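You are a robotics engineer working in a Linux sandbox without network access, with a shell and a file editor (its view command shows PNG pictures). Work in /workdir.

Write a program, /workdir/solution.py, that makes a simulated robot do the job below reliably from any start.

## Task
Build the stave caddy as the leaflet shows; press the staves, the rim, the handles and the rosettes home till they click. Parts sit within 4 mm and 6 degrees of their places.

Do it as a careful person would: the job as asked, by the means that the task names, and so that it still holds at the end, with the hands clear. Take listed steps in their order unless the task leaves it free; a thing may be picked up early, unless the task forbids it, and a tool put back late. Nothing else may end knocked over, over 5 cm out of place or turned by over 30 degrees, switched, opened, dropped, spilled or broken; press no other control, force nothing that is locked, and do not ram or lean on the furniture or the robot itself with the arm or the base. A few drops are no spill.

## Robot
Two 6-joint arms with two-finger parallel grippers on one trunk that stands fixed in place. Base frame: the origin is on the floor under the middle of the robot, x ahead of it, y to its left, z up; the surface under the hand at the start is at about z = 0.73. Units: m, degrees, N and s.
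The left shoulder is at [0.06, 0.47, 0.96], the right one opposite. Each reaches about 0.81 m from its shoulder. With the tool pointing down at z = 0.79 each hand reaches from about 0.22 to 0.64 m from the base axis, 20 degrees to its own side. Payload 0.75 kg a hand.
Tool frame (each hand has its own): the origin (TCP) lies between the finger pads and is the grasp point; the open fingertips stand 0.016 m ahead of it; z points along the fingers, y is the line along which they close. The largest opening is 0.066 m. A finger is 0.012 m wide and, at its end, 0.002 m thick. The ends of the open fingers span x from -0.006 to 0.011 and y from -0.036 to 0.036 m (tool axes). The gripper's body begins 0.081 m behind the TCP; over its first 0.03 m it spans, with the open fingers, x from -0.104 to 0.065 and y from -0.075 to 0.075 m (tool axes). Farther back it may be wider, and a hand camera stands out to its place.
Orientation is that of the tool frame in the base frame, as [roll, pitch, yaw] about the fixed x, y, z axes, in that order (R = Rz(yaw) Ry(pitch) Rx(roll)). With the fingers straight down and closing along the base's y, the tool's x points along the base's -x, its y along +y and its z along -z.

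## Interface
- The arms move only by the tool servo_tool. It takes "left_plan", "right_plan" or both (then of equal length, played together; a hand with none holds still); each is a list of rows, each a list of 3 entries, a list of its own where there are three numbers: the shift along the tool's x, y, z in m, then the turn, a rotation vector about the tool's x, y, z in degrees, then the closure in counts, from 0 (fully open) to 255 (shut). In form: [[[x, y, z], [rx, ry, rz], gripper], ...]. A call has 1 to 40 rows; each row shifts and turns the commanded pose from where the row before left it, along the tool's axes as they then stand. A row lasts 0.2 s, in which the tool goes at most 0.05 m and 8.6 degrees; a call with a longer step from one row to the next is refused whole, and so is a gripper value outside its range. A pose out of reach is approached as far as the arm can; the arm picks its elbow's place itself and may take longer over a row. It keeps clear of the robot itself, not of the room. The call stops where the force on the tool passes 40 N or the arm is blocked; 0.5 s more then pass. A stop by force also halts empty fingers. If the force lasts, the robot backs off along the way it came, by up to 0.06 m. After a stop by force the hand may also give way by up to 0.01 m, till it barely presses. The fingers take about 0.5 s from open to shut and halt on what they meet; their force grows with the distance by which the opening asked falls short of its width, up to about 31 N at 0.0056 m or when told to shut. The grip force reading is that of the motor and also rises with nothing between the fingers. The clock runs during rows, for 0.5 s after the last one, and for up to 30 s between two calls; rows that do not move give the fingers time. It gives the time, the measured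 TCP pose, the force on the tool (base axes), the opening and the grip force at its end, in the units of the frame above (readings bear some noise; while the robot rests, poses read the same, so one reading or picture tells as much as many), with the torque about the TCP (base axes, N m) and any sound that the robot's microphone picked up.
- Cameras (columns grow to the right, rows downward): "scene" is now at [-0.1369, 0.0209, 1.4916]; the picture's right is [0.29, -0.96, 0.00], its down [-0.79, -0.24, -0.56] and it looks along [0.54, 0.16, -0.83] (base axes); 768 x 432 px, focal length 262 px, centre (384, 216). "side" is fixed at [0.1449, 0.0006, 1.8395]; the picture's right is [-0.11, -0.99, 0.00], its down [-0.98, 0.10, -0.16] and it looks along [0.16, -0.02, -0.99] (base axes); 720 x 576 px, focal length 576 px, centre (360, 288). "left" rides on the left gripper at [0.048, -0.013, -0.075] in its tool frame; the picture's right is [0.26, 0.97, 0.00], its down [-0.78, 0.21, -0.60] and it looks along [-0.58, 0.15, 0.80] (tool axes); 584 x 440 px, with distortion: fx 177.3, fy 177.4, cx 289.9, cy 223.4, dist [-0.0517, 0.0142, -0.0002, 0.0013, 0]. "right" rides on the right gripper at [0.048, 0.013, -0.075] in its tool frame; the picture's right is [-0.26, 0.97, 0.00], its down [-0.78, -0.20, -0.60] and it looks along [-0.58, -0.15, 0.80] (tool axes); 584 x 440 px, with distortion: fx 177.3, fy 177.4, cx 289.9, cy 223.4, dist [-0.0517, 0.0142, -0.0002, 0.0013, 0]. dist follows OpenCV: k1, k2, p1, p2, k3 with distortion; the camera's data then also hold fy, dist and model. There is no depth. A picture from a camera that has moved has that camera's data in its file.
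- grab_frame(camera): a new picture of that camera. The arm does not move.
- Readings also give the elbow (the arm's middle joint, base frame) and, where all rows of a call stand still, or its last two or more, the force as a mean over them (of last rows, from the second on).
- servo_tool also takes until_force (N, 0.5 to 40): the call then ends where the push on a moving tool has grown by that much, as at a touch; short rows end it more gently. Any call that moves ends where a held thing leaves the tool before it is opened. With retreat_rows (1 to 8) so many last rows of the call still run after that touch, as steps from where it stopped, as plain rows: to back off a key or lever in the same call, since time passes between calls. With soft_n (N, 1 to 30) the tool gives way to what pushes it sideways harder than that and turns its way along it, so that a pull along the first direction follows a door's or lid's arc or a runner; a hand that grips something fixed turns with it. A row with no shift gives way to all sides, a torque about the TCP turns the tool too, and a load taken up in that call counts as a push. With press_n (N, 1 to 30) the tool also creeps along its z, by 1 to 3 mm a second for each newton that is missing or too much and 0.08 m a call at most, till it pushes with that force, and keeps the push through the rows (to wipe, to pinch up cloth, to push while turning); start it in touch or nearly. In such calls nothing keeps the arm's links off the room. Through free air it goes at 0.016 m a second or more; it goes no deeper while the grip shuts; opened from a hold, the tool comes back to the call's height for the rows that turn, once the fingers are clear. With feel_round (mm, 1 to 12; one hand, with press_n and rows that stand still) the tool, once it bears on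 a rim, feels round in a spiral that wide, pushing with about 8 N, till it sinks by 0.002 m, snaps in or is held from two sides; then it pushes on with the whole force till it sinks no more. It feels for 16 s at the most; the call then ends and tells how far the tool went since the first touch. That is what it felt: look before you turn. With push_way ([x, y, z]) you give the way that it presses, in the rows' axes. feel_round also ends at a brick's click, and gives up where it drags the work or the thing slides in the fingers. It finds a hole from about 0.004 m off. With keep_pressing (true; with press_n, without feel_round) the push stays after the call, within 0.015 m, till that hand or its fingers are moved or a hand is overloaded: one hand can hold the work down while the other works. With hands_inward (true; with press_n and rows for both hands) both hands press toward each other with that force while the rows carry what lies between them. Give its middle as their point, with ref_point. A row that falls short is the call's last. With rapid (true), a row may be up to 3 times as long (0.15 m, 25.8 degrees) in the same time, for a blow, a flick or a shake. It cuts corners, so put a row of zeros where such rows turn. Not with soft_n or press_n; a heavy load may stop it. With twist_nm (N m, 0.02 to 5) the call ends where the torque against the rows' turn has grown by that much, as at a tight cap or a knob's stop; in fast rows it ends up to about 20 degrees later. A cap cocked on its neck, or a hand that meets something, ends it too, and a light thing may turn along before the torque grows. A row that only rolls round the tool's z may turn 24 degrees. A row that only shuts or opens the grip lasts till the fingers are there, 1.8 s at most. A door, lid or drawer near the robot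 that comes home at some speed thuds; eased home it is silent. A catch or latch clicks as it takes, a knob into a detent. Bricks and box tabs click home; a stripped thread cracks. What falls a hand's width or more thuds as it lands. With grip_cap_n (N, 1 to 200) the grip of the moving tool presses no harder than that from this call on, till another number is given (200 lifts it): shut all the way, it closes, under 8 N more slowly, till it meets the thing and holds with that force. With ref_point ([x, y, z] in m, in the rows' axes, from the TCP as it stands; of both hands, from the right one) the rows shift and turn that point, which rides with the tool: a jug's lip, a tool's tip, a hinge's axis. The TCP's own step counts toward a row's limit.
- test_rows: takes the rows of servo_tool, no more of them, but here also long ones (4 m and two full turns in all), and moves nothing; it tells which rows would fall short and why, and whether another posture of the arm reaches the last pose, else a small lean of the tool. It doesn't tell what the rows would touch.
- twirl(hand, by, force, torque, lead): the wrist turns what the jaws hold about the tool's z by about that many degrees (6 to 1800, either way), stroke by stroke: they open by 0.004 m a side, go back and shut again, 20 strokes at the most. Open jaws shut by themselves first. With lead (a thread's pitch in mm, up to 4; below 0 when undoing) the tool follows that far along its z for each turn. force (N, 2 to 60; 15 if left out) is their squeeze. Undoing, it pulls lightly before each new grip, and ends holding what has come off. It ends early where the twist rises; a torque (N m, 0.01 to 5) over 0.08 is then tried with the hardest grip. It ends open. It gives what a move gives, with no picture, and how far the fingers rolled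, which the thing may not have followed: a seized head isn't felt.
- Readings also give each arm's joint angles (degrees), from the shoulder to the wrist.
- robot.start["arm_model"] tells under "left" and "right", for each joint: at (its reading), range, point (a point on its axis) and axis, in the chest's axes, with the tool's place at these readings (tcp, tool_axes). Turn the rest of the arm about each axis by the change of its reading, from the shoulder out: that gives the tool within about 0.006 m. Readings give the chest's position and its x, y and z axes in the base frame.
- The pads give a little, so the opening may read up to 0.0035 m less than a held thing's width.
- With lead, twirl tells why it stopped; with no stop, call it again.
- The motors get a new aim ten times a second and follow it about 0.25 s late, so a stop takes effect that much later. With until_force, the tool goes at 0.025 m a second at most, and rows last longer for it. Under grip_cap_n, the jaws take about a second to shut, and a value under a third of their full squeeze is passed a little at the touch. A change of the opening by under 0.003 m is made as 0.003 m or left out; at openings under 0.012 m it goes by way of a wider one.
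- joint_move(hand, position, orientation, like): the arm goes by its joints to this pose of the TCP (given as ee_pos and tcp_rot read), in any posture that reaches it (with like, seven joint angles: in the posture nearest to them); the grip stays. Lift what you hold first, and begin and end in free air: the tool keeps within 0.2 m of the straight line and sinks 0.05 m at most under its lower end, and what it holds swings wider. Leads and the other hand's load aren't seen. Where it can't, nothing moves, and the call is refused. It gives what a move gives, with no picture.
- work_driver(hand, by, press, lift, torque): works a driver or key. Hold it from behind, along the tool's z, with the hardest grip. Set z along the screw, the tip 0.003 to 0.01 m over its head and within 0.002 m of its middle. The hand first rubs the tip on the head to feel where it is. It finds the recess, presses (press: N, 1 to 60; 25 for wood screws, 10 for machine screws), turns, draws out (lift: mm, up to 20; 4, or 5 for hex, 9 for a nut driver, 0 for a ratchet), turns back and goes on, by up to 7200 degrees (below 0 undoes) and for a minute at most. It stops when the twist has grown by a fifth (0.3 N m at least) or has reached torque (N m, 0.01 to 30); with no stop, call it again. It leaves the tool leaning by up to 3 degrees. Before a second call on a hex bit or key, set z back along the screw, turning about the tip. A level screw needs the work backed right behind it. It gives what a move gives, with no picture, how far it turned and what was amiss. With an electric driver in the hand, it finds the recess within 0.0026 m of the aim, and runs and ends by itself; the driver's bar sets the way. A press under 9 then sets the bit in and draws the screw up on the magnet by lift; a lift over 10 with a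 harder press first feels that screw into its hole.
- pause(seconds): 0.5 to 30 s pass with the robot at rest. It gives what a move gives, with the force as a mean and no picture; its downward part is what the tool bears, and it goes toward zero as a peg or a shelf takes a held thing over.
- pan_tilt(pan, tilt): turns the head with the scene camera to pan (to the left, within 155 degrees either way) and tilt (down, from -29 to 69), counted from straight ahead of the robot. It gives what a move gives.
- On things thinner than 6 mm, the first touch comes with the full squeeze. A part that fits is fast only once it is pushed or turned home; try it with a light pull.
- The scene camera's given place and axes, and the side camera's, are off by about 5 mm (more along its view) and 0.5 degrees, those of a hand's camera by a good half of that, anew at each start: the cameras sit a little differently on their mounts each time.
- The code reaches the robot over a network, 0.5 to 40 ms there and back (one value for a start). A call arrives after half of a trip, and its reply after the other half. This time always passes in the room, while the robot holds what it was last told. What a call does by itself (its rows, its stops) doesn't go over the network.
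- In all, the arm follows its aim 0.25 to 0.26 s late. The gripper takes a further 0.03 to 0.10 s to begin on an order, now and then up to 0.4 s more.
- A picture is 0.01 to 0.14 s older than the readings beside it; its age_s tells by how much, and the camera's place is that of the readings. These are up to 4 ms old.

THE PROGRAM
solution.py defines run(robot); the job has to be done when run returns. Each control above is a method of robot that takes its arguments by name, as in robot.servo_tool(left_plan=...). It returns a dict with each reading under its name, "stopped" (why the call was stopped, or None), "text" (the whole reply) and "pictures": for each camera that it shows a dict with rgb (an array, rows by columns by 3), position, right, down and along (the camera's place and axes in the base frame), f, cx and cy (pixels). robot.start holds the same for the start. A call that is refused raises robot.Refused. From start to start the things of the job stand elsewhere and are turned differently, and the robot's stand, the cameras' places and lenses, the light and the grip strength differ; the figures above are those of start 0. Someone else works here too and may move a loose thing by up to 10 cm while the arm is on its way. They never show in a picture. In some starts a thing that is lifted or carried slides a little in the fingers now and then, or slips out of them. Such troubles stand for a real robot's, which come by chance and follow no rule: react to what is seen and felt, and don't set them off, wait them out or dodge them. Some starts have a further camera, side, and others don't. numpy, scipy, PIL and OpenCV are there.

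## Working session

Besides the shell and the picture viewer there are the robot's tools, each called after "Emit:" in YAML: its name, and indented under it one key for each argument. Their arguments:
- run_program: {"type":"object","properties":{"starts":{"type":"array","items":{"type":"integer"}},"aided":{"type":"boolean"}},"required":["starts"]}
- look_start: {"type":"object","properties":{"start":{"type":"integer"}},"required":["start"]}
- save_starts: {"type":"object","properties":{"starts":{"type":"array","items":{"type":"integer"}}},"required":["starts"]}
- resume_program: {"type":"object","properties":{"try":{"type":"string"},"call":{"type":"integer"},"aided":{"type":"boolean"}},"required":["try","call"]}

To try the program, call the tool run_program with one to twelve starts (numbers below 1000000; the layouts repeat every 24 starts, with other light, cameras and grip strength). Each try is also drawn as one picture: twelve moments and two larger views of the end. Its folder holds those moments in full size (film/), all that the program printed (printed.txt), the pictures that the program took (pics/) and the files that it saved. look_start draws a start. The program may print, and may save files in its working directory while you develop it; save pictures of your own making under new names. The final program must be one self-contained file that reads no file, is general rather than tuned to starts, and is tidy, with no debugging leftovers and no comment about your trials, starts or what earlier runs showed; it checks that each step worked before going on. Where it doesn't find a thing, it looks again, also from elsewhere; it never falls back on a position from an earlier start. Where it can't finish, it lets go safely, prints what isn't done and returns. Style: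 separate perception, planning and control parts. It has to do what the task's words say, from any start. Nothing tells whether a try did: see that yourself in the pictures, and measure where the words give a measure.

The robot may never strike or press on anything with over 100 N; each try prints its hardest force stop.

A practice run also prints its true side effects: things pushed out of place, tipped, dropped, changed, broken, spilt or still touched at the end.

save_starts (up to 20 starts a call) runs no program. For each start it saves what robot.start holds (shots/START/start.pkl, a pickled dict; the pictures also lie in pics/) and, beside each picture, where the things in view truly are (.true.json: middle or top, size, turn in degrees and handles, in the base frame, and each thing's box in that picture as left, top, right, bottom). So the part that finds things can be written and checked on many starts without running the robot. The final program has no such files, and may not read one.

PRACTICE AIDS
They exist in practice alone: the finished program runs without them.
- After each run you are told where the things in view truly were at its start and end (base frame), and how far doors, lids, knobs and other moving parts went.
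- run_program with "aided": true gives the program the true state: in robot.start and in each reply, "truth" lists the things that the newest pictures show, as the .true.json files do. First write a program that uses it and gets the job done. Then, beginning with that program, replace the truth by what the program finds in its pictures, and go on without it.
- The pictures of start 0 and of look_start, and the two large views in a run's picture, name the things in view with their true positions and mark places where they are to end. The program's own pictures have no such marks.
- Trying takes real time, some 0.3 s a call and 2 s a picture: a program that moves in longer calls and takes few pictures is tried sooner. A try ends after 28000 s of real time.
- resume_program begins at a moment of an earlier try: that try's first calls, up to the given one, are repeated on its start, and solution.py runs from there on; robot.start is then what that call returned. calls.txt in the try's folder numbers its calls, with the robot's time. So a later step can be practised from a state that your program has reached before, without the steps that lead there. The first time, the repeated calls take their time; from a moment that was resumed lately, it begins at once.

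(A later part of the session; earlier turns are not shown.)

```bash
cd /workdir/dev; cat src/43_pad.py src/44_bands.py src/46_rim.py src/48_caddy.py src/50_control.py
```

```text
PAD_CORE = box_sides(*np.subtract(PAD_HALF, PAD_ROUNDING), 3 * MM, 9)


def blueness(view):
    if "blue" not in view.cache:
        view.cache["blue"] = 150 * np.log((view.rgb[..., 2] + 15) / (view.rgb[..., 1] + 15))
    return view.cache["blue"]


def fit_pad(views, place, spread):
    """The pose of the pad's underside, from a guess, and how well its outline bears that out."""
    def outline(change, eye):
        pad = moved(place, change)
        points, normals = apply(pad, PAD_CORE[0]), PAD_CORE[1] @ pad[:3, :3].T
        far = ((eye - points) * normals).sum(1) < 0
        points[:, 2] += np.where(far, PAD_THICKNESS - PAD_ROUNDING, PAD_ROUNDING)
        tangents = np.cross(UP, normals)
        return points + PAD_ROUNDING * unit(np.cross(tangents, eye - points)), tangents

    change, marks = fit_outline(views, outline, spread, layer=blueness, reaches=(6, 3, 2))
    return moved(place, change), support(marks)


def pad_guesses(view, middle, half, z):
    """Poses of patches that are purple and as large as the pad, the likeliest first."""
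    chart = Chart(middle, half, z + 0.7 * PAD_THICKNESS, 2 * MM)
    shown = view.shows(chart.points)
    if not shown.any():
        return []
    layer = chart.of(view, blueness(view))
    layer = shown * np.clip(layer - np.median(layer[shown]), -15, 70)

    def paint(x, y):
        beyond = box_distance(x, y, *PAD_HALF)
        inside, around = beyond < 0, (beyond > 4 * MM) & (beyond < 16 * MM)
        return inside / inside.sum() - around / around.sum()

    found = chart.matches(layer, paint, 0.07, np.arange(0, 180, 5), 3, 0.05)
    return [flat_pose(x, y, z, yaw) for x, y, yaw, score in found if score > 12]


def find_pads(view, middle, half, z, spread=(10, 10, 10)):
    """Poses at which the view seems to show the pad lying at height z, the likeliest first."""
    fits = [fit_pad([view], guess, spread) for guess in pad_guesses(view, middle, half, z)]
    return [place for place, backing in sorted(fits, key=lambda fit: -fit[1]) if backing > 0.6]


def redness(view):
    if "red" not in view.cache:
        view.cache["red"] = np.log(view.rgb + 10) @ np.float32([100, -170, 70])
    return view.cache["red"]


def find_rosettes(view, middle, half, z):
    """The middles of the red rosettes whose faces are at height z."""
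    chart = Chart(middle, half, z, 1.5 * MM)
    layer = view.shows(chart.points) * np.clip(chart.of(view, redness(view)), 0, 70)

    def paint(x, y):
        r = np.hypot(x, y) / ROSETTE_RADIUS
        petals, heart, around = (r > 0.5) & (r < 0.85), r < 0.25, (r > 1.2) & (r < 1.6)
        return petals / petals.sum() - 0.4 * heart / heart.sum() - 0.6 * around / around.sum()

    return [np.array([x, y, z]) for x, y, _, score in chart.matches(layer, paint, 0.025, [0], 4, 0.025) if score > 25]


def ring_line(half_x, half_y, radius, step):
    """Points and tangents along a rectangle with rounded corners."""
    points, tangents = [], []
    for angle, (out, along) in zip((0, 90, 180, 270), itertools.cycle([(half_x, half_y), (half_y, half_x)])):
        straight = np.linspace(radius - along, along - radius, int(2 * along / step))
        points += [out * heading(angle) + s * heading(angle + 90) for s in straight]
        points.append((out - radius) * heading(angle) + (along - radius) * heading(angle + 90) + radius * heading(angle + 45))
        tangents += [heading(angle + 90)] * len(straight) + [heading(angle + 135)]
    return np.array(points), np.array(tangents)


BAND_LINE = ring_line(*BAND_HALF, BAND_CORNER, 3.5 * MM)


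def band_outline(place, eye):
    """Points and tangents of both outlines of a band's wall, as seen from the eye."""
    centres, tangents = apply(place, BAND_LINE[0] + BAND_HEIGHT / 2 * UP), BAND_LINE[1] @ place[:3, :3].T
    side = unit(np.cross(tangents, centres - eye))
    offset = 3 * MM * side + 5.2 * MM * np.sign(side @ place[:3, 2])[:, None] * place[:3, 2]
    return np.vstack([centres + offset, centres - offset]), np.vstack([tangents, tangents])


def roughness(view):
    """How busy the picture is about each pixel, from 0 to 1."""
    if "rough" not in view.cache:
        light = cv2.GaussianBlur(np.log(view.rgb + 25), (0, 0), 0.8)
        slope = np.hypot(cv2.Sobel(light, cv2.CV_32F, 1, 0), cv2.Sobel(light, cv2.CV_32F, 0, 1)).mean(2) / 8
        view.cache["rough"] = cv2.GaussianBlur(slope / (slope + 0.04), (0, 0), 1.0)
    return view.cache["rough"]


def band_guesses(view, middle, half, z):
    """Poses of rings that are as large as a band and rougher than what is about them."""
    chart = Chart(middle, half, z + 0.6 * BAND_HEIGHT, 2 * MM)
    shown = view.shows(chart.points)
    if not shown.any():
        return []
    layer = chart.of(view, roughness(view))
    layer = shown * (layer - np.median(layer[shown]))

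    def paint(x, y):
        beyond = box_distance(x, y, *BAND_HALF, BAND_CORNER)
        wall, inside, outside = np.abs(beyond) < 4 * MM, np.abs(beyond + 20 * MM) < 6 * MM, np.abs(beyond - 16 * MM) < 4 * MM
        return wall / wall.sum() - 0.7 * inside / inside.sum() - 0.3 * outside / outside.sum()

    found = chart.matches(layer, paint, 0.1, np.arange(0, 180, 4), 6, 0.06)
    return [flat_pose(x, y, z, yaw) for x, y, yaw, score in found if score > 0.16]


def fit_band(views, place, spread):
    """A band's pose, from a guess, and its support; spread is that of its shifts (mm) and turns."""
    change, marks = fit_outline(views, lambda c, eye: band_outline(nudged(place, c), eye), spread, reaches=(5, 3, 2))
    return nudged(place, change), support(marks)


def sight_held_band(view, tool, load):
    """A held band's pose in the tool frame, the same with the grip's squash in it, and the fit's support."""
    def poses(change):
        slid = nudged(np.eye(4), (change[0], 0, 0, 0, change[2], change[4]))
        return slid @ load, slid @ pose((0, change[1] * MM, 0)) @ np.diag([1, 0.86 + change[3] / 100, 1, 1]) @ load

    def outline(change, eye):
        return band_outline(tool @ poses(change)[1], eye)

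    view = view.shrunk(2)
    trials = np.array(list(itertools.product(range(-9, 10, 3), [0], range(-15, 16, 3), range(-10, 13, 3), [0])), float)
    scores = edge_strength(view, *np.swapaxes([outline(trial, view.eye) for trial in trials], 0, 1))[0].mean(1)
    fits = [fit_outline([view], outline, (4, 1.5, 1, 8, 1), start, reaches=(3, 2, 2))
            for start in (np.zeros(5), trials[scores.argmax()])]
    change, marks = max(fits, key=lambda fit: support(fit[1]))
    note("held band", change, [support(f[1]) for f in fits])
    return *poses(change), support(marks)


def band_colour(view, place):
    """The colour that most of a band's top has, and the share that has it."""
    top = apply(place, BAND_LINE[0] + (BAND_HEIGHT - 2 * MM) * UP)
    top = top[view.shows(top)]
    if len(top) < 30:
        return None, 0.0
    red, green, blue = np.log(view.read(view.project(top)) + 10).T
    looks = np.column_stack([red - green, blue - green, green])[:, None] - list(BANDS.values())
    votes = np.bincount(np.linalg.norm(looks * [1, 1, 0.3], axis=2).argmin(1), minlength=len(BANDS))
    return list(BANDS)[votes.argmax()], votes.max() / len(top)


def find_bands(view, middle, half, z, spread=(8, 8, 3, 0.1, 0.1, 8)):
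    """The poses of the bands that the view seems to show at about height z, by colour."""
    found = {}
    for place, backing in (fit_band([view], guess, spread) for guess in band_guesses(view, middle, half, z)):
        colour, share = band_colour(view, place)
        if backing > 0.45 and share > 0.65:
            found.setdefault(colour, place)
    return found


def rim_edges():
    """Points and tangents of the holes and the window in the rim's top face."""
    window, normals = box_sides(*RIM_WINDOW, 3 * MM, 14)
    parts = [circles(STAVE_HOLES, 5.1 * MM, 12), circles(RIM_HOLES[10:], 2.8 * MM, 10), (window, np.cross(UP, normals))]
    return [np.vstack(column) for column in zip(*parts)]


RIM_EDGES = rim_edges()


def rim_outline(place, eye=None):
    return apply(place, RIM_EDGES[0]), RIM_EDGES[1] @ place[:3, :3].T


def fit_rim(view, place, spread):
    """The pose of the rim's top face, from a guess, and its support; spread is that of its shifts (mm) and turns."""
    trials = np.array(list(itertools.product(range(-6, 7, 2), range(-6, 7, 2), [0], [0], [0], range(-4, 5, 2))), float)
    scores = edge_strength(view, *np.swapaxes([rim_outline(nudged(place, trial)) for trial in trials], 0, 1))[0].mean(1)
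    change, marks = fit_outline([view], lambda c, eye: rim_outline(nudged(place, c)), spread, trials[scores.argmax()])
    return nudged(place, change), support(marks)


def fit_caddy(views, place, standing, layers):
    """The base's pose, from a guess, by its free holes and by the staves above so many bands.

    Returns the pose, the fit's support, and the support for each hole or its stave.
    """
    bare = max(0.3, (HOLE_DEPTH + layers * BAND_HEIGHT + 2 * MM) / STAVE_LENGTH)
    if not standing.all():
        views = [view.behind([apply(place, PAD_BODY)]) for view in views]

    def outline(change, eye):
        holes = apply(moved(place, change), STAVE_HOLES)
        staves = stave_outline(eye, holes - HOLE_DEPTH * UP, holes + (STAVE_LENGTH - HOLE_DEPTH) * UP, bare)
        rings = circles(holes, HOLE_RADIUS, 22)
        return [np.where(standing[:, None, None], stave, ring.reshape(stave.shape)).reshape(-1, 3)
                for stave, ring in zip(staves, rings)]

    change, marks = fit_outline(views, outline, (10, 10, 10))
    each = marks.reshape(len(views), len(STAVE_HOLES), -1).swapaxes(0, 1)
    return moved(place, change), support(marks), np.array([support(m) for m in each])

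# ======================================================================================
# Control
# ======================================================================================

STIFFNESS = np.array([43.0, 265.0, 227.0, 10.4, 37.0, 10.4])
# How far each joint's aim lies beyond the joint while it turns down (first row) or up;
# for the shoulder, per metre of reach.
TRAILS = np.array([[-0.27, -4.0, -0.8, -0.15, -0.3, -0.25], [0.27, -1.1, 0.0, 0.15, -0.05, 0.25]])
OPEN = 66 * MM


def closure_for(width):
    return int(round(np.clip(255 * (1 - width / OPEN), 0, 255)))


class Arm:
    """Drives one arm to true poses, allowing for the sag and the friction of its soft joints."""

    def __init__(self, robot, name):
        self.robot, self.name, self.chain = robot, name, Chain(name)
        self.closure, self.clicks = 0, 0
        self.load, self.load_bodies = np.eye(4), []
        self.take(robot.start)
        self.assume(self.joints)
        self.trails, self.run_up = TRAILS.copy(), np.zeros(6)

    def take(self, reply):
        rotation = Rotation.from_euler("xyz", reply[self.name + "_tcp_rot"], degrees=True).as_matrix()
        self.joints = self.chain.solve(pose(reply[self.name + "_ee_pos"], rotation))
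        self.width = reply[self.name + "_width"]
        self.force = np.array(reply[self.name + "_wrist_force"], float)
        self.reply = reply
        self.clicks += sum(str(reply.get("heard")).count(sound) for sound in ("snap", "click"))

    def assume(self, aim):
        """Takes it that the robot's command stands at these joint aims."""
        self.aim, self.command = np.array(aim), self.chain.forward(aim)
        self.goal, self.trail = self.joints.copy(), aim - self.joints
        self.strain, self.side_push = np.zeros(6), np.zeros(3)

    @property
    def tool(self):
        return self.chain.true_pose(self.joints)

    @property
    def target(self):
        return self.chain.true_pose(self.goal)

    @property
    def holds(self):
        """Whether something keeps the fingers apart."""
        return self.width > OPEN * (1 - self.closure / 255) + 2.5 * MM

    def at(self, point):
        """Where a point of the tool is."""
        return apply(self.tool, point)

    def loading(self, q):
        """Scale of each joint's trail: the shoulder's grows with the reach."""
        wrist = self.chain.links(q)[1][4]
        return np.array([1, np.linalg.norm((wrist - self.chain.shoulder)[:2]), 1, 1, 1, 1])

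    def jump(self, tool):
        """Goes to a pose by the joints, after which the robot's aim is known exactly."""
        q = self.chain.joints_for(tool)
        aim = self.chain.forward(q)
        angles = Rotation.from_matrix(aim[:3, :3]).as_euler("xyz", degrees=True)
        self.take(self.robot.joint_move(hand=self.name, position=aim[:3, 3].tolist(), orientation=angles.tolist(),
                                        like=np.insert(q, 2, 0.0).tolist()))
        self.assume(q)

    def rows_to(self, aim, eased):
        """Rows that take the robot's command to these joint aims; eased rows slow down towards the end."""
        start, end = self.command, self.chain.forward(aim)
        distance, angle = gap(start, end)
        count = int(max(distance / 0.047, angle / 8.2)) + 1
        shares = list(np.arange(1, count + 1) / count)
        while eased and (1 - ([0] + shares)[-2]) * (distance + angle * 2 * MM) > 1.5 * MM:
            shares.insert(-1, (1 + ([0] + shares)[-2]) / 2)
        rows = []
        for share in shares:
            step = inverse(self.command) @ blend(start, end, share)
            shift, turn = np.round(step[:3, 3], 4), np.round(to_rotvec(step[:3, :3]), 2)
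            rows.append([shift.tolist(), turn.tolist(), self.closure])
            self.command = self.command @ pose(shift, from_rotvec(turn))
        self.aim = np.array(aim)
        return rows

    def send(self, aims, rest=1, **options):
        """Plays these joint aims as rows and waits for some rows more."""
        rows = [row for k, aim in enumerate(aims) for row in self.rows_to(aim, k == len(aims) - 1)]
        rows += [[[0, 0, 0], [0, 0, 0], self.closure]] * rest
        for first in range(0, len(rows), 40):
            self.take(self.robot.servo_tool(**{self.name + "_plan": rows[first:first + 40]}, **options))
            if self.reply["stopped"]:
                self.assume(self.joints + self.trail)
                raise Trouble("the %s arm was stopped: %s" % (self.name, self.reply["stopped"]))
            if "out of reach" in self.reply["text"]:
                self.assume(self.joints + self.trail)
                raise Trouble("the %s arm fell short" % self.name)

    def aims_along(self, waypoints, stride):
        """Joint aims for straight lines through the waypoints, each ahead of its joint by the trail."""
        aims, start = [], self.target
        self.run_up = np.zeros(6)
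        for end in waypoints:
            distance, angle = gap(start, end)
            count = int(max(distance / stride, angle / 7.5)) + 1
            for k in range(count):
                q = self.chain.joints_for(blend(start, end, (k + 1) / count))
                step = q - self.goal
                self.run_up = np.where(step * self.run_up > 0, self.run_up + step, step)
                wanted = np.where(step > 0, self.trails[1], self.trails[0]) * self.loading(q)
                self.trail = self.trail + (wanted - self.trail) * np.clip(np.abs(self.run_up) / 0.05 - 0.5, 0, 1)
                self.goal = q
                aims.append(q + self.trail)
            start = end
        return aims

    def move(self, *waypoints, stride=0.04, rest=1, free=True):
        """Moves through the waypoints; in free air, learns the trails from where it has got to."""
        self.send(self.aims_along(waypoints, stride), rest)
        if free:
            self.goal, self.trail = self.joints.copy(), self.aim - self.joints
            surprise = np.clip(self.trail / self.loading(self.goal) - self.trails, -1, 1)
            self.trails += 0.35 * surprise * [self.run_up < -0.07, self.run_up > 0.07]

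    def travel(self, tool, height, width=None):
        """Rises to a height, crosses over without winding up the wrist, and comes down to a pose."""
        start, end = (shifted(m, max(height - m[2, 3], 0) * UP) for m in (self.target, tool))
        first, last = self.chain.solve(start), self.chain.solve(end)
        count = int(np.abs(last - first).max() / 20) + 1
        over = [pose(blend(start, end, share)[:3, 3], self.chain.forward(first + share * (last - first))[:3, :3])
                for share in np.arange(1, count) / count]
        if width is not None:
            if gap(start, self.target)[0] > MM:
                self.move(start, rest=0, free=False)
            self.closure = closure_for(width)
        self.move(start, *over, end, tool)

    def settle(self, tool, point=(0, 0, 0), within=0.7 * MM, tries=5):
        """Moves until a point of the tool is where this pose puts it."""
        for _ in range(tries):
            distance = np.linalg.norm(self.at(point) - apply(tool, point))
            if distance < within and gap(self.tool, tool)[1] < 0.7:
                break
            self.move(tool, stride=0.01)

    def grip(self, width, newtons=200):
        self.closure = closure_for(width)
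        self.send([], rest=4 if newtons > 30 else 10, grip_cap_n=newtons)

    def bear(self, tool, point, newtons, stride=0.008):
        """Takes a point of the tool to a place, at whatever height it bears, and pushes it down there.

        The aims are strained beyond the joints so that the push is straight; what the point then
        misses sideways is made up for in the next push.
        """
        place = apply(tool, point)
        aims = np.array(self.aims_along([shifted(tool, UP * (self.at(point) - place))], stride))
        aims = np.vstack([aims, aims[-1]])
        levers = self.chain.levers(self.goal + self.chain.offsets, place)
        strain = np.degrees(levers @ (self.side_push - newtons * UP) / STIFFNESS)
        if not self.strain.any():
            aims = np.vstack([aims, aims[-1], aims[-1]])
        strains, self.strain = np.linspace(self.strain, strain, len(aims) + 1)[1:], strain
        self.send(aims + strains)
        miss = (place - self.at(point)) * [1, 1, 0]
        self.side_push += 0.6 * np.linalg.solve(levers.T / STIFFNESS @ levers, miss) * [1, 1, 0]
        self.side_push = np.clip(self.side_push, -6, 6)

    def relax(self):
        """Stops pushing and stays where it is."""
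        aim = self.joints + self.trails.mean(0) * self.loading(self.joints)
        self.send(np.linspace(self.aim, aim, 3)[1:])
        self.assume(aim)

    def press(self, tool, point, most, lowest):
        """Pushes down at a pose, harder and harder, until a click; returns whether one came.

        It ends without one at the most force, or when the point has sunk below the lowest height.
        """
        clicks, pushed = self.clicks, []
        for newtons in np.arange(7, most + 13, 3.5):
            self.bear(tool, point, newtons)
            pushed.append((newtons, *((self.at(point) - apply(tool, point)) / MM).round(1), round(self.force[2], 1)))
            if self.clicks > clicks or self.force[2] > most or self.at(point)[2] < lowest:
                break
        note("press", len(pushed), np.array(pushed[0]), np.array(pushed[-1]), self.clicks - clicks)
        self.relax()
        return self.clicks > clicks

    def rise(self, height, stride=0.012):
        self.move(shifted(self.target, height * UP), stride=stride, free=False)

    def past_load(self, view):
        """The view without what the held part hides."""
        return view.behind([apply(self.tool @ self.load, body) for body in self.load_bodies if self.holds])

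    def look(self):
        picture = self.robot.grab_frame(camera=self.name)["pictures"][self.name]
        view = View(picture, self.tool @ self.chain.mount(), self.joints.copy(), self.width)
        mask_fingers(view, self.chain.mount())
        return view
```

```bash
cd /workdir/dev; cat src/60_plan.py src/70_job.py
```

```text
# ======================================================================================
# Planning
# ======================================================================================

SAFE_HEIGHT = 0.875
FINGERTIP = 16.6 * MM
# Cross-sections of a finger: z, the span of x, and the span of y from its inner face (mm).
FINGER_SECTIONS = np.array([(16.6, -6, 6, 0, 2), (5, -7, 10, 0, 7), (-10, -12, 14, 2, 14), (-26, -18, 18, 4, 22),
                            (-45, -25, 27, 6, 30), (-65, -30, 27, 6, 42)])
# The gripper's rail, its camera and what stands out behind: spans of x, y and z (mm).
BODY_BOXES = [((-30, 30), (-75, 75), (-111, -81)), ((0, 68), (-36, 36), (-120, -72)),
              ((-104, 0), (-36, 36), (-120, -81)), ((-45, 45), (-45, 45), (-220, -120))]


@functools.lru_cache(None)
def hand_points(width):
    """Points on the surface of a hand with this opening, in the tool frame."""
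    points = []
    for z in np.r_[np.linspace(16.6, -14, 9), -20, -26, -35, -45, -55, -65]:
        x0, x1, y0, y1 = (np.interp(-z, -FINGER_SECTIONS[:, 0], column) for column in FINGER_SECTIONS.T[1:])
        ring = [(x0, y0), (x0, (y0 + y1) / 2), (0.5 * x0, y1), (0, y1), (0.5 * x1, y1), (x1, (y0 + y1) / 2), (x1, y0), (0, y0)]
        points += [(x, side * (y + width / MM / 2), z) for x, y in ring for side in (-1, 1)]
    for box in BODY_BOXES:
        points += itertools.product(*(np.linspace(low, high, int((high - low) / 16) + 2) for low, high in box))
    return np.array(points) * MM


class Block:
    """Something to keep clear of: an upright prism with rounded corners, hollow if it has a wall."""

    def __init__(self, place, half, top, radius=0.0, wall=None):
        self.inward, self.half, self.top, self.radius, self.wall = inverse(place), half, top, radius, wall

    def distance(self, points):
        local = apply(self.inward, points)
        aside = box_distance(local[..., 0], local[..., 1], *self.half, self.radius)
        if self.wall:
            aside = np.abs(aside + self.wall / 2) - self.wall / 2
        above = points[..., 2] - self.top
        return np.hypot(np.maximum(aside, 0), np.maximum(above, 0)) + np.minimum(np.maximum(aside, above), 0)


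def post(point, radius, top):
    return Block(pose(point), (radius, radius), top, radius)


PLATFORM = Block(pose(), (0.183, 0.7), 0.845)


def clearance(tool, width, blocks):
    points = apply(tool, hand_points(width))
    return min(block.distance(points).min() for block in [PLATFORM, *blocks])


def ease(chain, tool, width, blocks=(), lift=0.0):
    """How well a pose suits the arm, also when lifted: up to 1 with reach and room to spare, below 0 without."""
    reach = min(chain.margin(tool), chain.margin(shifted(tool, lift * UP)), 10) / 10
    if reach < -1:
        return reach - 10
    room = min(clearance(tool, width, blocks) / (6 * MM), 1)
    return 0.8 * min(reach, room) + 0.1 * (reach + room)


def best_transfer(chain, grips, width, starts, ends):
    """The easiest way to take a part from one place to another.

    grips are tool poses in the part's frame, each with a price. starts and ends each hold the part's
    poses that are as good as one another, the blocks there and the lift needed.
    Returns the ease, the grip and the part's poses at the start and at the end.
    """
    plans = []
    for grip, price in grips:
        chosen = [max(((ease(chain, place @ grip, width, blocks, lift) - 0.05 * twist(chain, place @ grip), place)
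                       for place in places), key=lambda choice: choice[0]) for places, blocks, lift in (starts, ends)]
        eases = [choice[0] for choice in chosen]
        plans.append((0.8 * min(eases) + 0.1 * sum(eases) - price, grip, chosen[0][1], chosen[1][1]))
    return max(plans, key=lambda plan: plan[0])


def twist(chain, tool):
    """How far the wrist is rolled, in quarter turns."""
    return np.abs(chain.solve(tool)[[3, 5]]).sum() / 90


def either_way(place):
    return [place, place @ flat_pose(0, 0, 0, 180)]


def grip_at(place, rotation, point):
    """The tool pose with this rotation that has a point of the tool at a place."""
    return pose(place - rotation @ point, rotation)


def lowest_corner(lean):
    """The fingertips' lowest point in a hand that leans."""
    return np.array([6 * MM * np.clip(lean / 3, -1, 1), 0, FINGERTIP])


def viewpoint(chain, target, distance, turn=0.0, lean=0.0, side=0.0, floor=SAFE_HEIGHT):
    """A tool pose from which the camera has the target in its clear view; None if there is none."""
    out = bearing(target - chain.shoulder)
    for back, extra in itertools.product((0, 0.03, 0.06, 0.1), sorted(range(-32, 60, 4), key=lambda e: abs(e - 1))):
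        rotation = from_rotvec(side * heading(out)) @ hand_down(out + turn, lean + extra, out)
        eye = target - (distance + back) * rotation @ unit([-0.1, 0, 1])
        tool = pose(eye - rotation @ chain.mount()[:3, 3], rotation)
        if tool[2, 3] > floor and eye[0] > 0.2 and chain.margin(tool) > 3:
            return tool
    return None


def work_spot(points, room, base):
    """Where both arms reach the base best, and a spot farther out for turning it on the way."""
    labels, _ = ndimage.label(room > 0.04)
    own = labels == labels.ravel()[np.linalg.norm((points - base[:3, 3])[..., :2], axis=-1).argmin()]

    def nearest(ideal, wanted):
        cost = np.linalg.norm(points[..., :2] - ideal, axis=-1) + 3 * np.maximum(wanted - room, 0) + ~own
        return flat_pose(*points.reshape(-1, 3)[cost.argmin(), :2], BASE_TOP, -10)

    spot = nearest((0.31, -0.02), 0.072)
    return spot, nearest(spot[:2, 3] + (0.09, 0), 0.088)


def plan_haul(chain, start, end):
    """Grip, opening and ease for hauling the base by two fingertips set into two of its holes."""
    plans = []
    for (a, b), lean in itertools.product(itertools.permutations(STAVE_HOLES, 2), (41, 36, 31)):
        width = round(np.linalg.norm(b - a) - 2 * MM, 4)
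        if 0.03 < width < 0.06:
            grip = grip_at((a + b) / 2, hand_down(bearing(b - a) - 90, lean), lowest_corner(lean))
            tools = [blend(start, end, share) @ grip for share in (0, 0.5, 1)]
            worst = min(ease(chain, tool, width, lift=0.03) for tool in tools)
            price = (41 - lean) / 40 + 0.3 * (width < 0.05) + 0.1 * max(twist(chain, tool) for tool in tools)
            plans.append((min(worst, 0.6) - price, grip, width, worst))
    return max(plans, key=lambda plan: plan[0])[1:]


def pad_grips():
    """Grips across the pad's width, with the fingertips just above its underside."""
    return [(grip_at(np.array([x, 0, 3]) * MM, hand_down(0, lean), lowest_corner(lean)), abs(lean) / 150 + abs(x) / 100)
            for x in (0, -12, 12, -24, 24) for lean in range(-30, 31, 6)]


def band_grips():
    """Grips of a band's long wall that come between two staves and have its nearer end under the camera."""
    return [(grip_at(np.array([x, 48, 4.5]) * MM, hand_down(yaw, lean), lowest_corner(lean) * [0.5, 0, 1]), abs(lean) / 100)
            for x, yaw in ((-18, 0), (18, 180)) for lean in range(-32, 41, 8)]


def rim_grips():
    """Grips across a long bar of the rim, with the fingertips just above its underside."""
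    return [(grip_at(np.array([0, 40.5, -9]) * MM, hand_down(yaw, lean), lowest_corner(lean)), abs(lean) / 100)
            for yaw in (0, 180) for lean in range(-32, 41, 8)]


def stave_grip(chain, stations):
    """Tool poses, with one lean, for holding a stave by its top; stations hold top, opening, blocks and lift."""
    plans = []
    for lean in range(10, 46, 5):
        chosen = []
        for top, width, blocks, lift in stations:
            tools = [(pose(top - 5 * MM * UP, hand_down(bearing(top - chain.shoulder) + turn, lean)), abs(turn) / 150)
                     for turn in range(-36, 37, 9)]
            chosen.append(max(((ease(chain, tool, width, blocks, lift) - price, tool) for tool, price in tools),
                              key=lambda choice: choice[0]))
        plans.append((min(choice[0] for choice in chosen) - abs(lean - 15) / 100, [choice[1] for choice in chosen]))
    return max(plans, key=lambda plan: plan[0])


def easiest(chain, tools, width, blocks=(), lift=0.06):
    """Of some tool poses, the one that suits the arm best."""
    return max(tools, key=lambda tool: ease(chain, tool, width, blocks, lift) - 0.15 * twist(chain, tool))


def holding_pose(chain, top, load, blocks):
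    """The tool pose for holding a stave upright with its top at a place."""
    tools = [flat_pose(*top - STAVE_LENGTH * UP, yaw) @ inverse(load) for yaw in range(0, 360, 9)]
    return easiest(chain, tools, 0.02, blocks, 0.11)


def tapping_pose(chain, point, blocks):
    """The tool pose for pressing on a point with the shut fingertips, and the point of the tool that presses."""
    out = bearing(point - chain.shoulder)
    plans = []
    for turn, lean in itertools.product(range(-60, 61, 15), range(0, 41, 8)):
        tip = lowest_corner(lean) * [0.6, 0, 1]
        tool = grip_at(point, hand_down(out + turn, lean), tip)
        easy = ease(chain, shifted(tool, 6 * MM * UP), 0.0, blocks, 0.03)
        plans.append((easy - 0.15 * twist(chain, tool) - lean / 150, tool, tip))
    return max(plans, key=lambda plan: plan[0])[1:]


# ======================================================================================
# The job: what is known of the table, and finding things on it
# ======================================================================================

# Distance, turn, lean and side lean of the views in which an arm learns its offsets.
LEARNING_VIEWS = [(0.22, 0, 0, 0), (0.21, -45, 10, 0), (0.21, 0, 10, -22), (0.21, 45, 10, 0), (0.21, 0, 10, 22),
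                  (0.24, 0, 35, 0), (0.28, 20, 0, 0)]
PLATE_HEIGHTS = {"base": BASE_TOP, "rim": TRAY + RIM_THICKNESS}
MIDDLE_SPOTS = [(0.44, 0.0), (0.32, 0.0), (0.55, 0.0), (0.44, 0.12), (0.44, -0.12)]
LEFT_SPOTS = [(0.43, 0.28), (0.33, 0.22), (0.53, 0.2), (0.56, 0.38), (0.33, 0.4), (0.25, 0.28), (0.45, 0.48), (0.62, 0.28)]
RIGHT_SPOTS = [(0.33, -0.22), (0.25, -0.25), (0.43, -0.25), (0.33, -0.4), (0.45, -0.42), (0.23, -0.42), (0.33, -0.1),
               (0.55, -0.3), (0.55, -0.48), (0.33, -0.58)]


class Scout:
    """Looks for the parts with the hands' cameras and remembers where they are."""

    def __init__(self, robot):
        self.left, self.right = Arm(robot, "left"), Arm(robot, "right")
        self.records, self.outlines, self.table_views = [], {}, []
        self.places, self.rosettes = {}, []
        self.looks, self.layers = 0, 0
        self.standing = np.zeros(len(STAVE_HOLES), bool)
        self.racked = np.ones(len(RACK_PLACES), bool)

    def home(self, arm):
        return pose((0.33, -0.36 * arm.chain.side, 1.0), hand_down(20 * arm.chain.side))

    def park(self, arm):
        if gap(arm.target, self.home(arm))[0] > 0.02:
            arm.travel(self.home(arm), 0.94)

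    def look_at(self, arm, target, *how, floor=SAFE_HEIGHT):
        """Pictures the target; None if the arm cannot get such a view."""
        tool = viewpoint(arm.chain, np.asarray(target, float), *how, floor=floor)
        if tool is None:
            return None
        arm.travel(tool, floor)
        return arm.past_load(arm.look())

    def sweep(self, arm, spots, floor=SAFE_HEIGHT):
        """Overviews of these spots of the table, one after the other."""
        for (x, y), turn in zip(spots, itertools.cycle((0, -30, 25))):
            view = self.look_at(arm, (x, y, TRAY), 0.3, turn, floor=floor)
            if view is not None:
                yield view, (x, y)

    def near(self, arm, place, spots, floor=SAFE_HEIGHT):
        """Views of a place: two close ones, then overviews about it and of other spots."""
        for _ in range(2):
            self.looks += 1
            turn = (0, 30, -30)[self.looks % 3]
            view = self.look_at(arm, place - (0, 0.12 * arm.chain.side * arm.holds, 0), 0.22, turn, floor=floor)
            if view is not None:
                yield view, place[:2]
        around = [place[:2] + shift for shift in ((0, 0), (0.08, 0), (0, 0.1), (0, -0.1))]
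        yield from self.sweep(arm, around + spots, floor)

    def learn(self, arm, name, spots, views):
        """Finds a plate and pictures it from several sides, for the arm's calibration."""
        z, taken = PLATE_HEIGHTS[name], []
        for view, _ in self.sweep(arm, spots):
            taken.append(view)
            sighting = sight_plates(view, z).get(name)
            if sighting:
                break
        else:
            raise Trouble("the %s is not to be seen" % name)
        self.records.append((arm.chain, name, z, sighting))
        for how in views:
            view = self.look_at(arm, sighting.plate[:3, 3], *how)
            if view is not None:
                taken.append(view)
                found = sight_plates(view, z).get(name)
                if found:
                    sighting = found
                    self.records.append((arm.chain, name, z, found))
        if arm.chain not in self.outlines:
            arm.chain.mount_error, self.outlines[arm.chain] = sight_fingers(arm.chain, taken)
        plates = calibrate(self.records, self.outlines)
        for (_, kind, height, _), plate in zip(self.records, plates):
            self.places[kind] = levelled(plate, height)
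        self.table_views += [(arm.chain, view) for view in taken]
        for chain, view in self.table_views:
            view.camera = chain.true_pose(view.joints) @ chain.mount()

    def get_ready(self):
        """Calibrates both arms on the base and the rim, and finds the stave rack."""
        for arm in (self.left, self.right):
            arm.jump(self.home(arm))
        self.learn(self.left, "base", MIDDLE_SPOTS, LEARNING_VIEWS)
        self.park(self.left)
        self.learn(self.right, "base", [self.places["base"][:2, 3]] + MIDDLE_SPOTS, LEARNING_VIEWS)
        self.learn(self.right, "rim", RIGHT_SPOTS, LEARNING_VIEWS[:4])
        self.seek_rack()

    def seek_rack(self):
        """Finds the stave rack, starting behind the rim, and notes the rosettes that lie about it."""
        for spot in [self.places["rim"][:2, 3] + (0.2, -0.07), (0.5, -0.3), (0.6, -0.3), (0.5, -0.4), (0.5, -0.2)]:
            views = [self.look_at(self.right, (*spot, 0.78), 0.24, turn, 15) for turn in (-25, 25)]
            views = [view for view in views if view is not None]
            if views:
                rack, scores = find_rack(views, spot)
                note("rack", rack[:2, 3], scores)
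                if np.median(scores) > 0.15:
                    self.places["rack"] = rack
                    return
        raise Trouble("the staves are not to be seen")

    def layer_height(self, more=0):
        return BASE_TOP + (self.layers + more) * BAND_HEIGHT

    def caddy_guesses(self, view):
        """Poses at which the view may show the base, beginning with the known one."""
        known = self.places["base"]
        yield known
        for pad in find_pads(view, known[:2, 3], 0.2, BASE_TOP):
            yield turned_like(pad, known)
        if self.layers:
            for band in band_guesses(view, known[:2, 3], 0.25, self.layer_height(-1)):
                yield turned_like(levelled(band, BASE_TOP), known)
        sighting = sight_plates(view, BASE_TOP, least=7).get("base")
        if sighting:
            yield turned_like(levelled(sighting.plate, BASE_TOP), known)

    def spot_caddy(self, view):
        """Notes the base's pose if the view shows it; returns whether it does."""
        fits = []
        for guess in self.caddy_guesses(view):
            fits.append(fit_caddy([view], guess, self.standing, self.layers))
            if fits[-1][1] > 0.7:
                break
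        place, backing, each = max(fits, key=lambda fit: fit[1])
        known = self.places["base"]
        note("caddy", (place - known)[:2, 3] / MM, wrap(yaw_of(place) - yaw_of(known)), [f[1] for f in fits], each)
        if backing > 0.5:
            self.places["base"], self.marks = place, each
        return backing > 0.5

    def seek_caddy(self, arm, floor=SAFE_HEIGHT):
        """Finds the base where it was, or else near by; returns the view that shows it."""
        for view, _ in self.near(arm, self.places["base"][:3, 3], MIDDLE_SPOTS, floor):
            if self.spot_caddy(view):
                return view
        raise Trouble("the base is not to be seen")

    def seek_pad(self):
        """Finds the pad in two views that agree, and notes the rosettes that they show."""
        arm = self.right
        start = self.places["pad"] if "pad" in self.places else self.places["rack"] @ flat_pose(-0.2, -0.09, 0, 0)
        for view, spot in self.near(arm, start[:3, 3], RIGHT_SPOTS + MIDDLE_SPOTS):
            for pad in find_pads(view, spot, 0.25, TRAY, ANY_LEVEL):
                second = self.look_at(arm, pad[:3, 3], 0.19, -25)
                for again in find_pads(second, pad[:2, 3], 0.1, pad[2, 3], ANY_LEVEL) if second else []:
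                    if np.linalg.norm((again - pad)[:2, 3]) < 0.012:
                        self.places["pad"] = fit_pad([view, second], again, ANY_LEVEL)[0]
                        self.rosettes = [rosette for v in (view, second)
                                         for rosette in find_rosettes(v, pad[:2, 3], 0.13, TRAY + ROSETTE_FACE)]
                        return self.places["pad"]
        raise Trouble("the pad is not to be seen")

    def seek_band(self, colour):
        """Finds a band in two views that agree, and notes the other bands that they show."""
        arm = self.left
        start = self.places[colour][:3, 3] if colour in self.places else np.array([*LEFT_SPOTS[0], TRAY])
        for view, spot in self.near(arm, start, LEFT_SPOTS + MIDDLE_SPOTS):
            found = find_bands(view, spot, 0.28, TRAY)
            self.places.update(found)
            if colour in found:
                band = found[colour]
                second = self.look_at(arm, band[:3, 3], 0.22, -25)
                again = find_bands(second, band[:2, 3], 0.28, band[2, 3]) if second else {}
                self.places.update(again)
                if colour in again and np.linalg.norm((again[colour] - band)[:2, 3]) < 0.012:
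                    self.places[colour] = fit_band([view, second], again[colour], (8, 8, 8, 0.1, 0.1, 8))[0]
                    return self.places[colour]
        raise Trouble("the %s band is not to be seen" % colour)

    def seek_rim(self):
        for view, _ in self.near(self.right, self.places["rim"][:3, 3], RIGHT_SPOTS + MIDDLE_SPOTS):
            sighting = sight_plates(view, PLATE_HEIGHTS["rim"]).get("rim")
            if sighting:
                self.places["rim"] = levelled(sighting.plate, sighting.plate[2, 3])
                return self.places["rim"]
        raise Trouble("the rim is not to be seen")

    def band_blocks(self):
        """The bands that wait for their turn."""
        return [Block(self.places[colour], np.add(BAND_HALF, BAND_WALL / 2), TRAY + BAND_HEIGHT, BAND_CORNER, BAND_WALL)
                for colour in list(BANDS)[self.layers + 1:] if colour in self.places]

    def tray_blocks(self, without=None):
        """What stands on the right tray, but for the stave in one slot."""
        rack = self.places["rack"]
        blocks = [Block(rack, (0.035, 0.112), TRAY + RACK_HEIGHT),
                  Block(rack @ ROSETTE_RACK, (0.012, 0.045), TRAY + RACK_HEIGHT),
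                  Block(rack @ HANDLE_RACK, (0.047, 0.039), TRAY + 0.055)]
        blocks += [post(apply(rack, RACK_PLACES[slot]), STAVE_RADIUS, TRAY + STAVE_LENGTH)
                   for slot in np.flatnonzero(self.racked) if slot != without]
        return blocks + [post(face, ROSETTE_RADIUS, face[2] + 2 * MM) for face in self.rosettes]

    def stave_blocks(self):
        return [post(hole, STAVE_RADIUS, STAVE_TOP) for hole in apply(self.places["base"], STAVE_HOLES[self.standing])]
```

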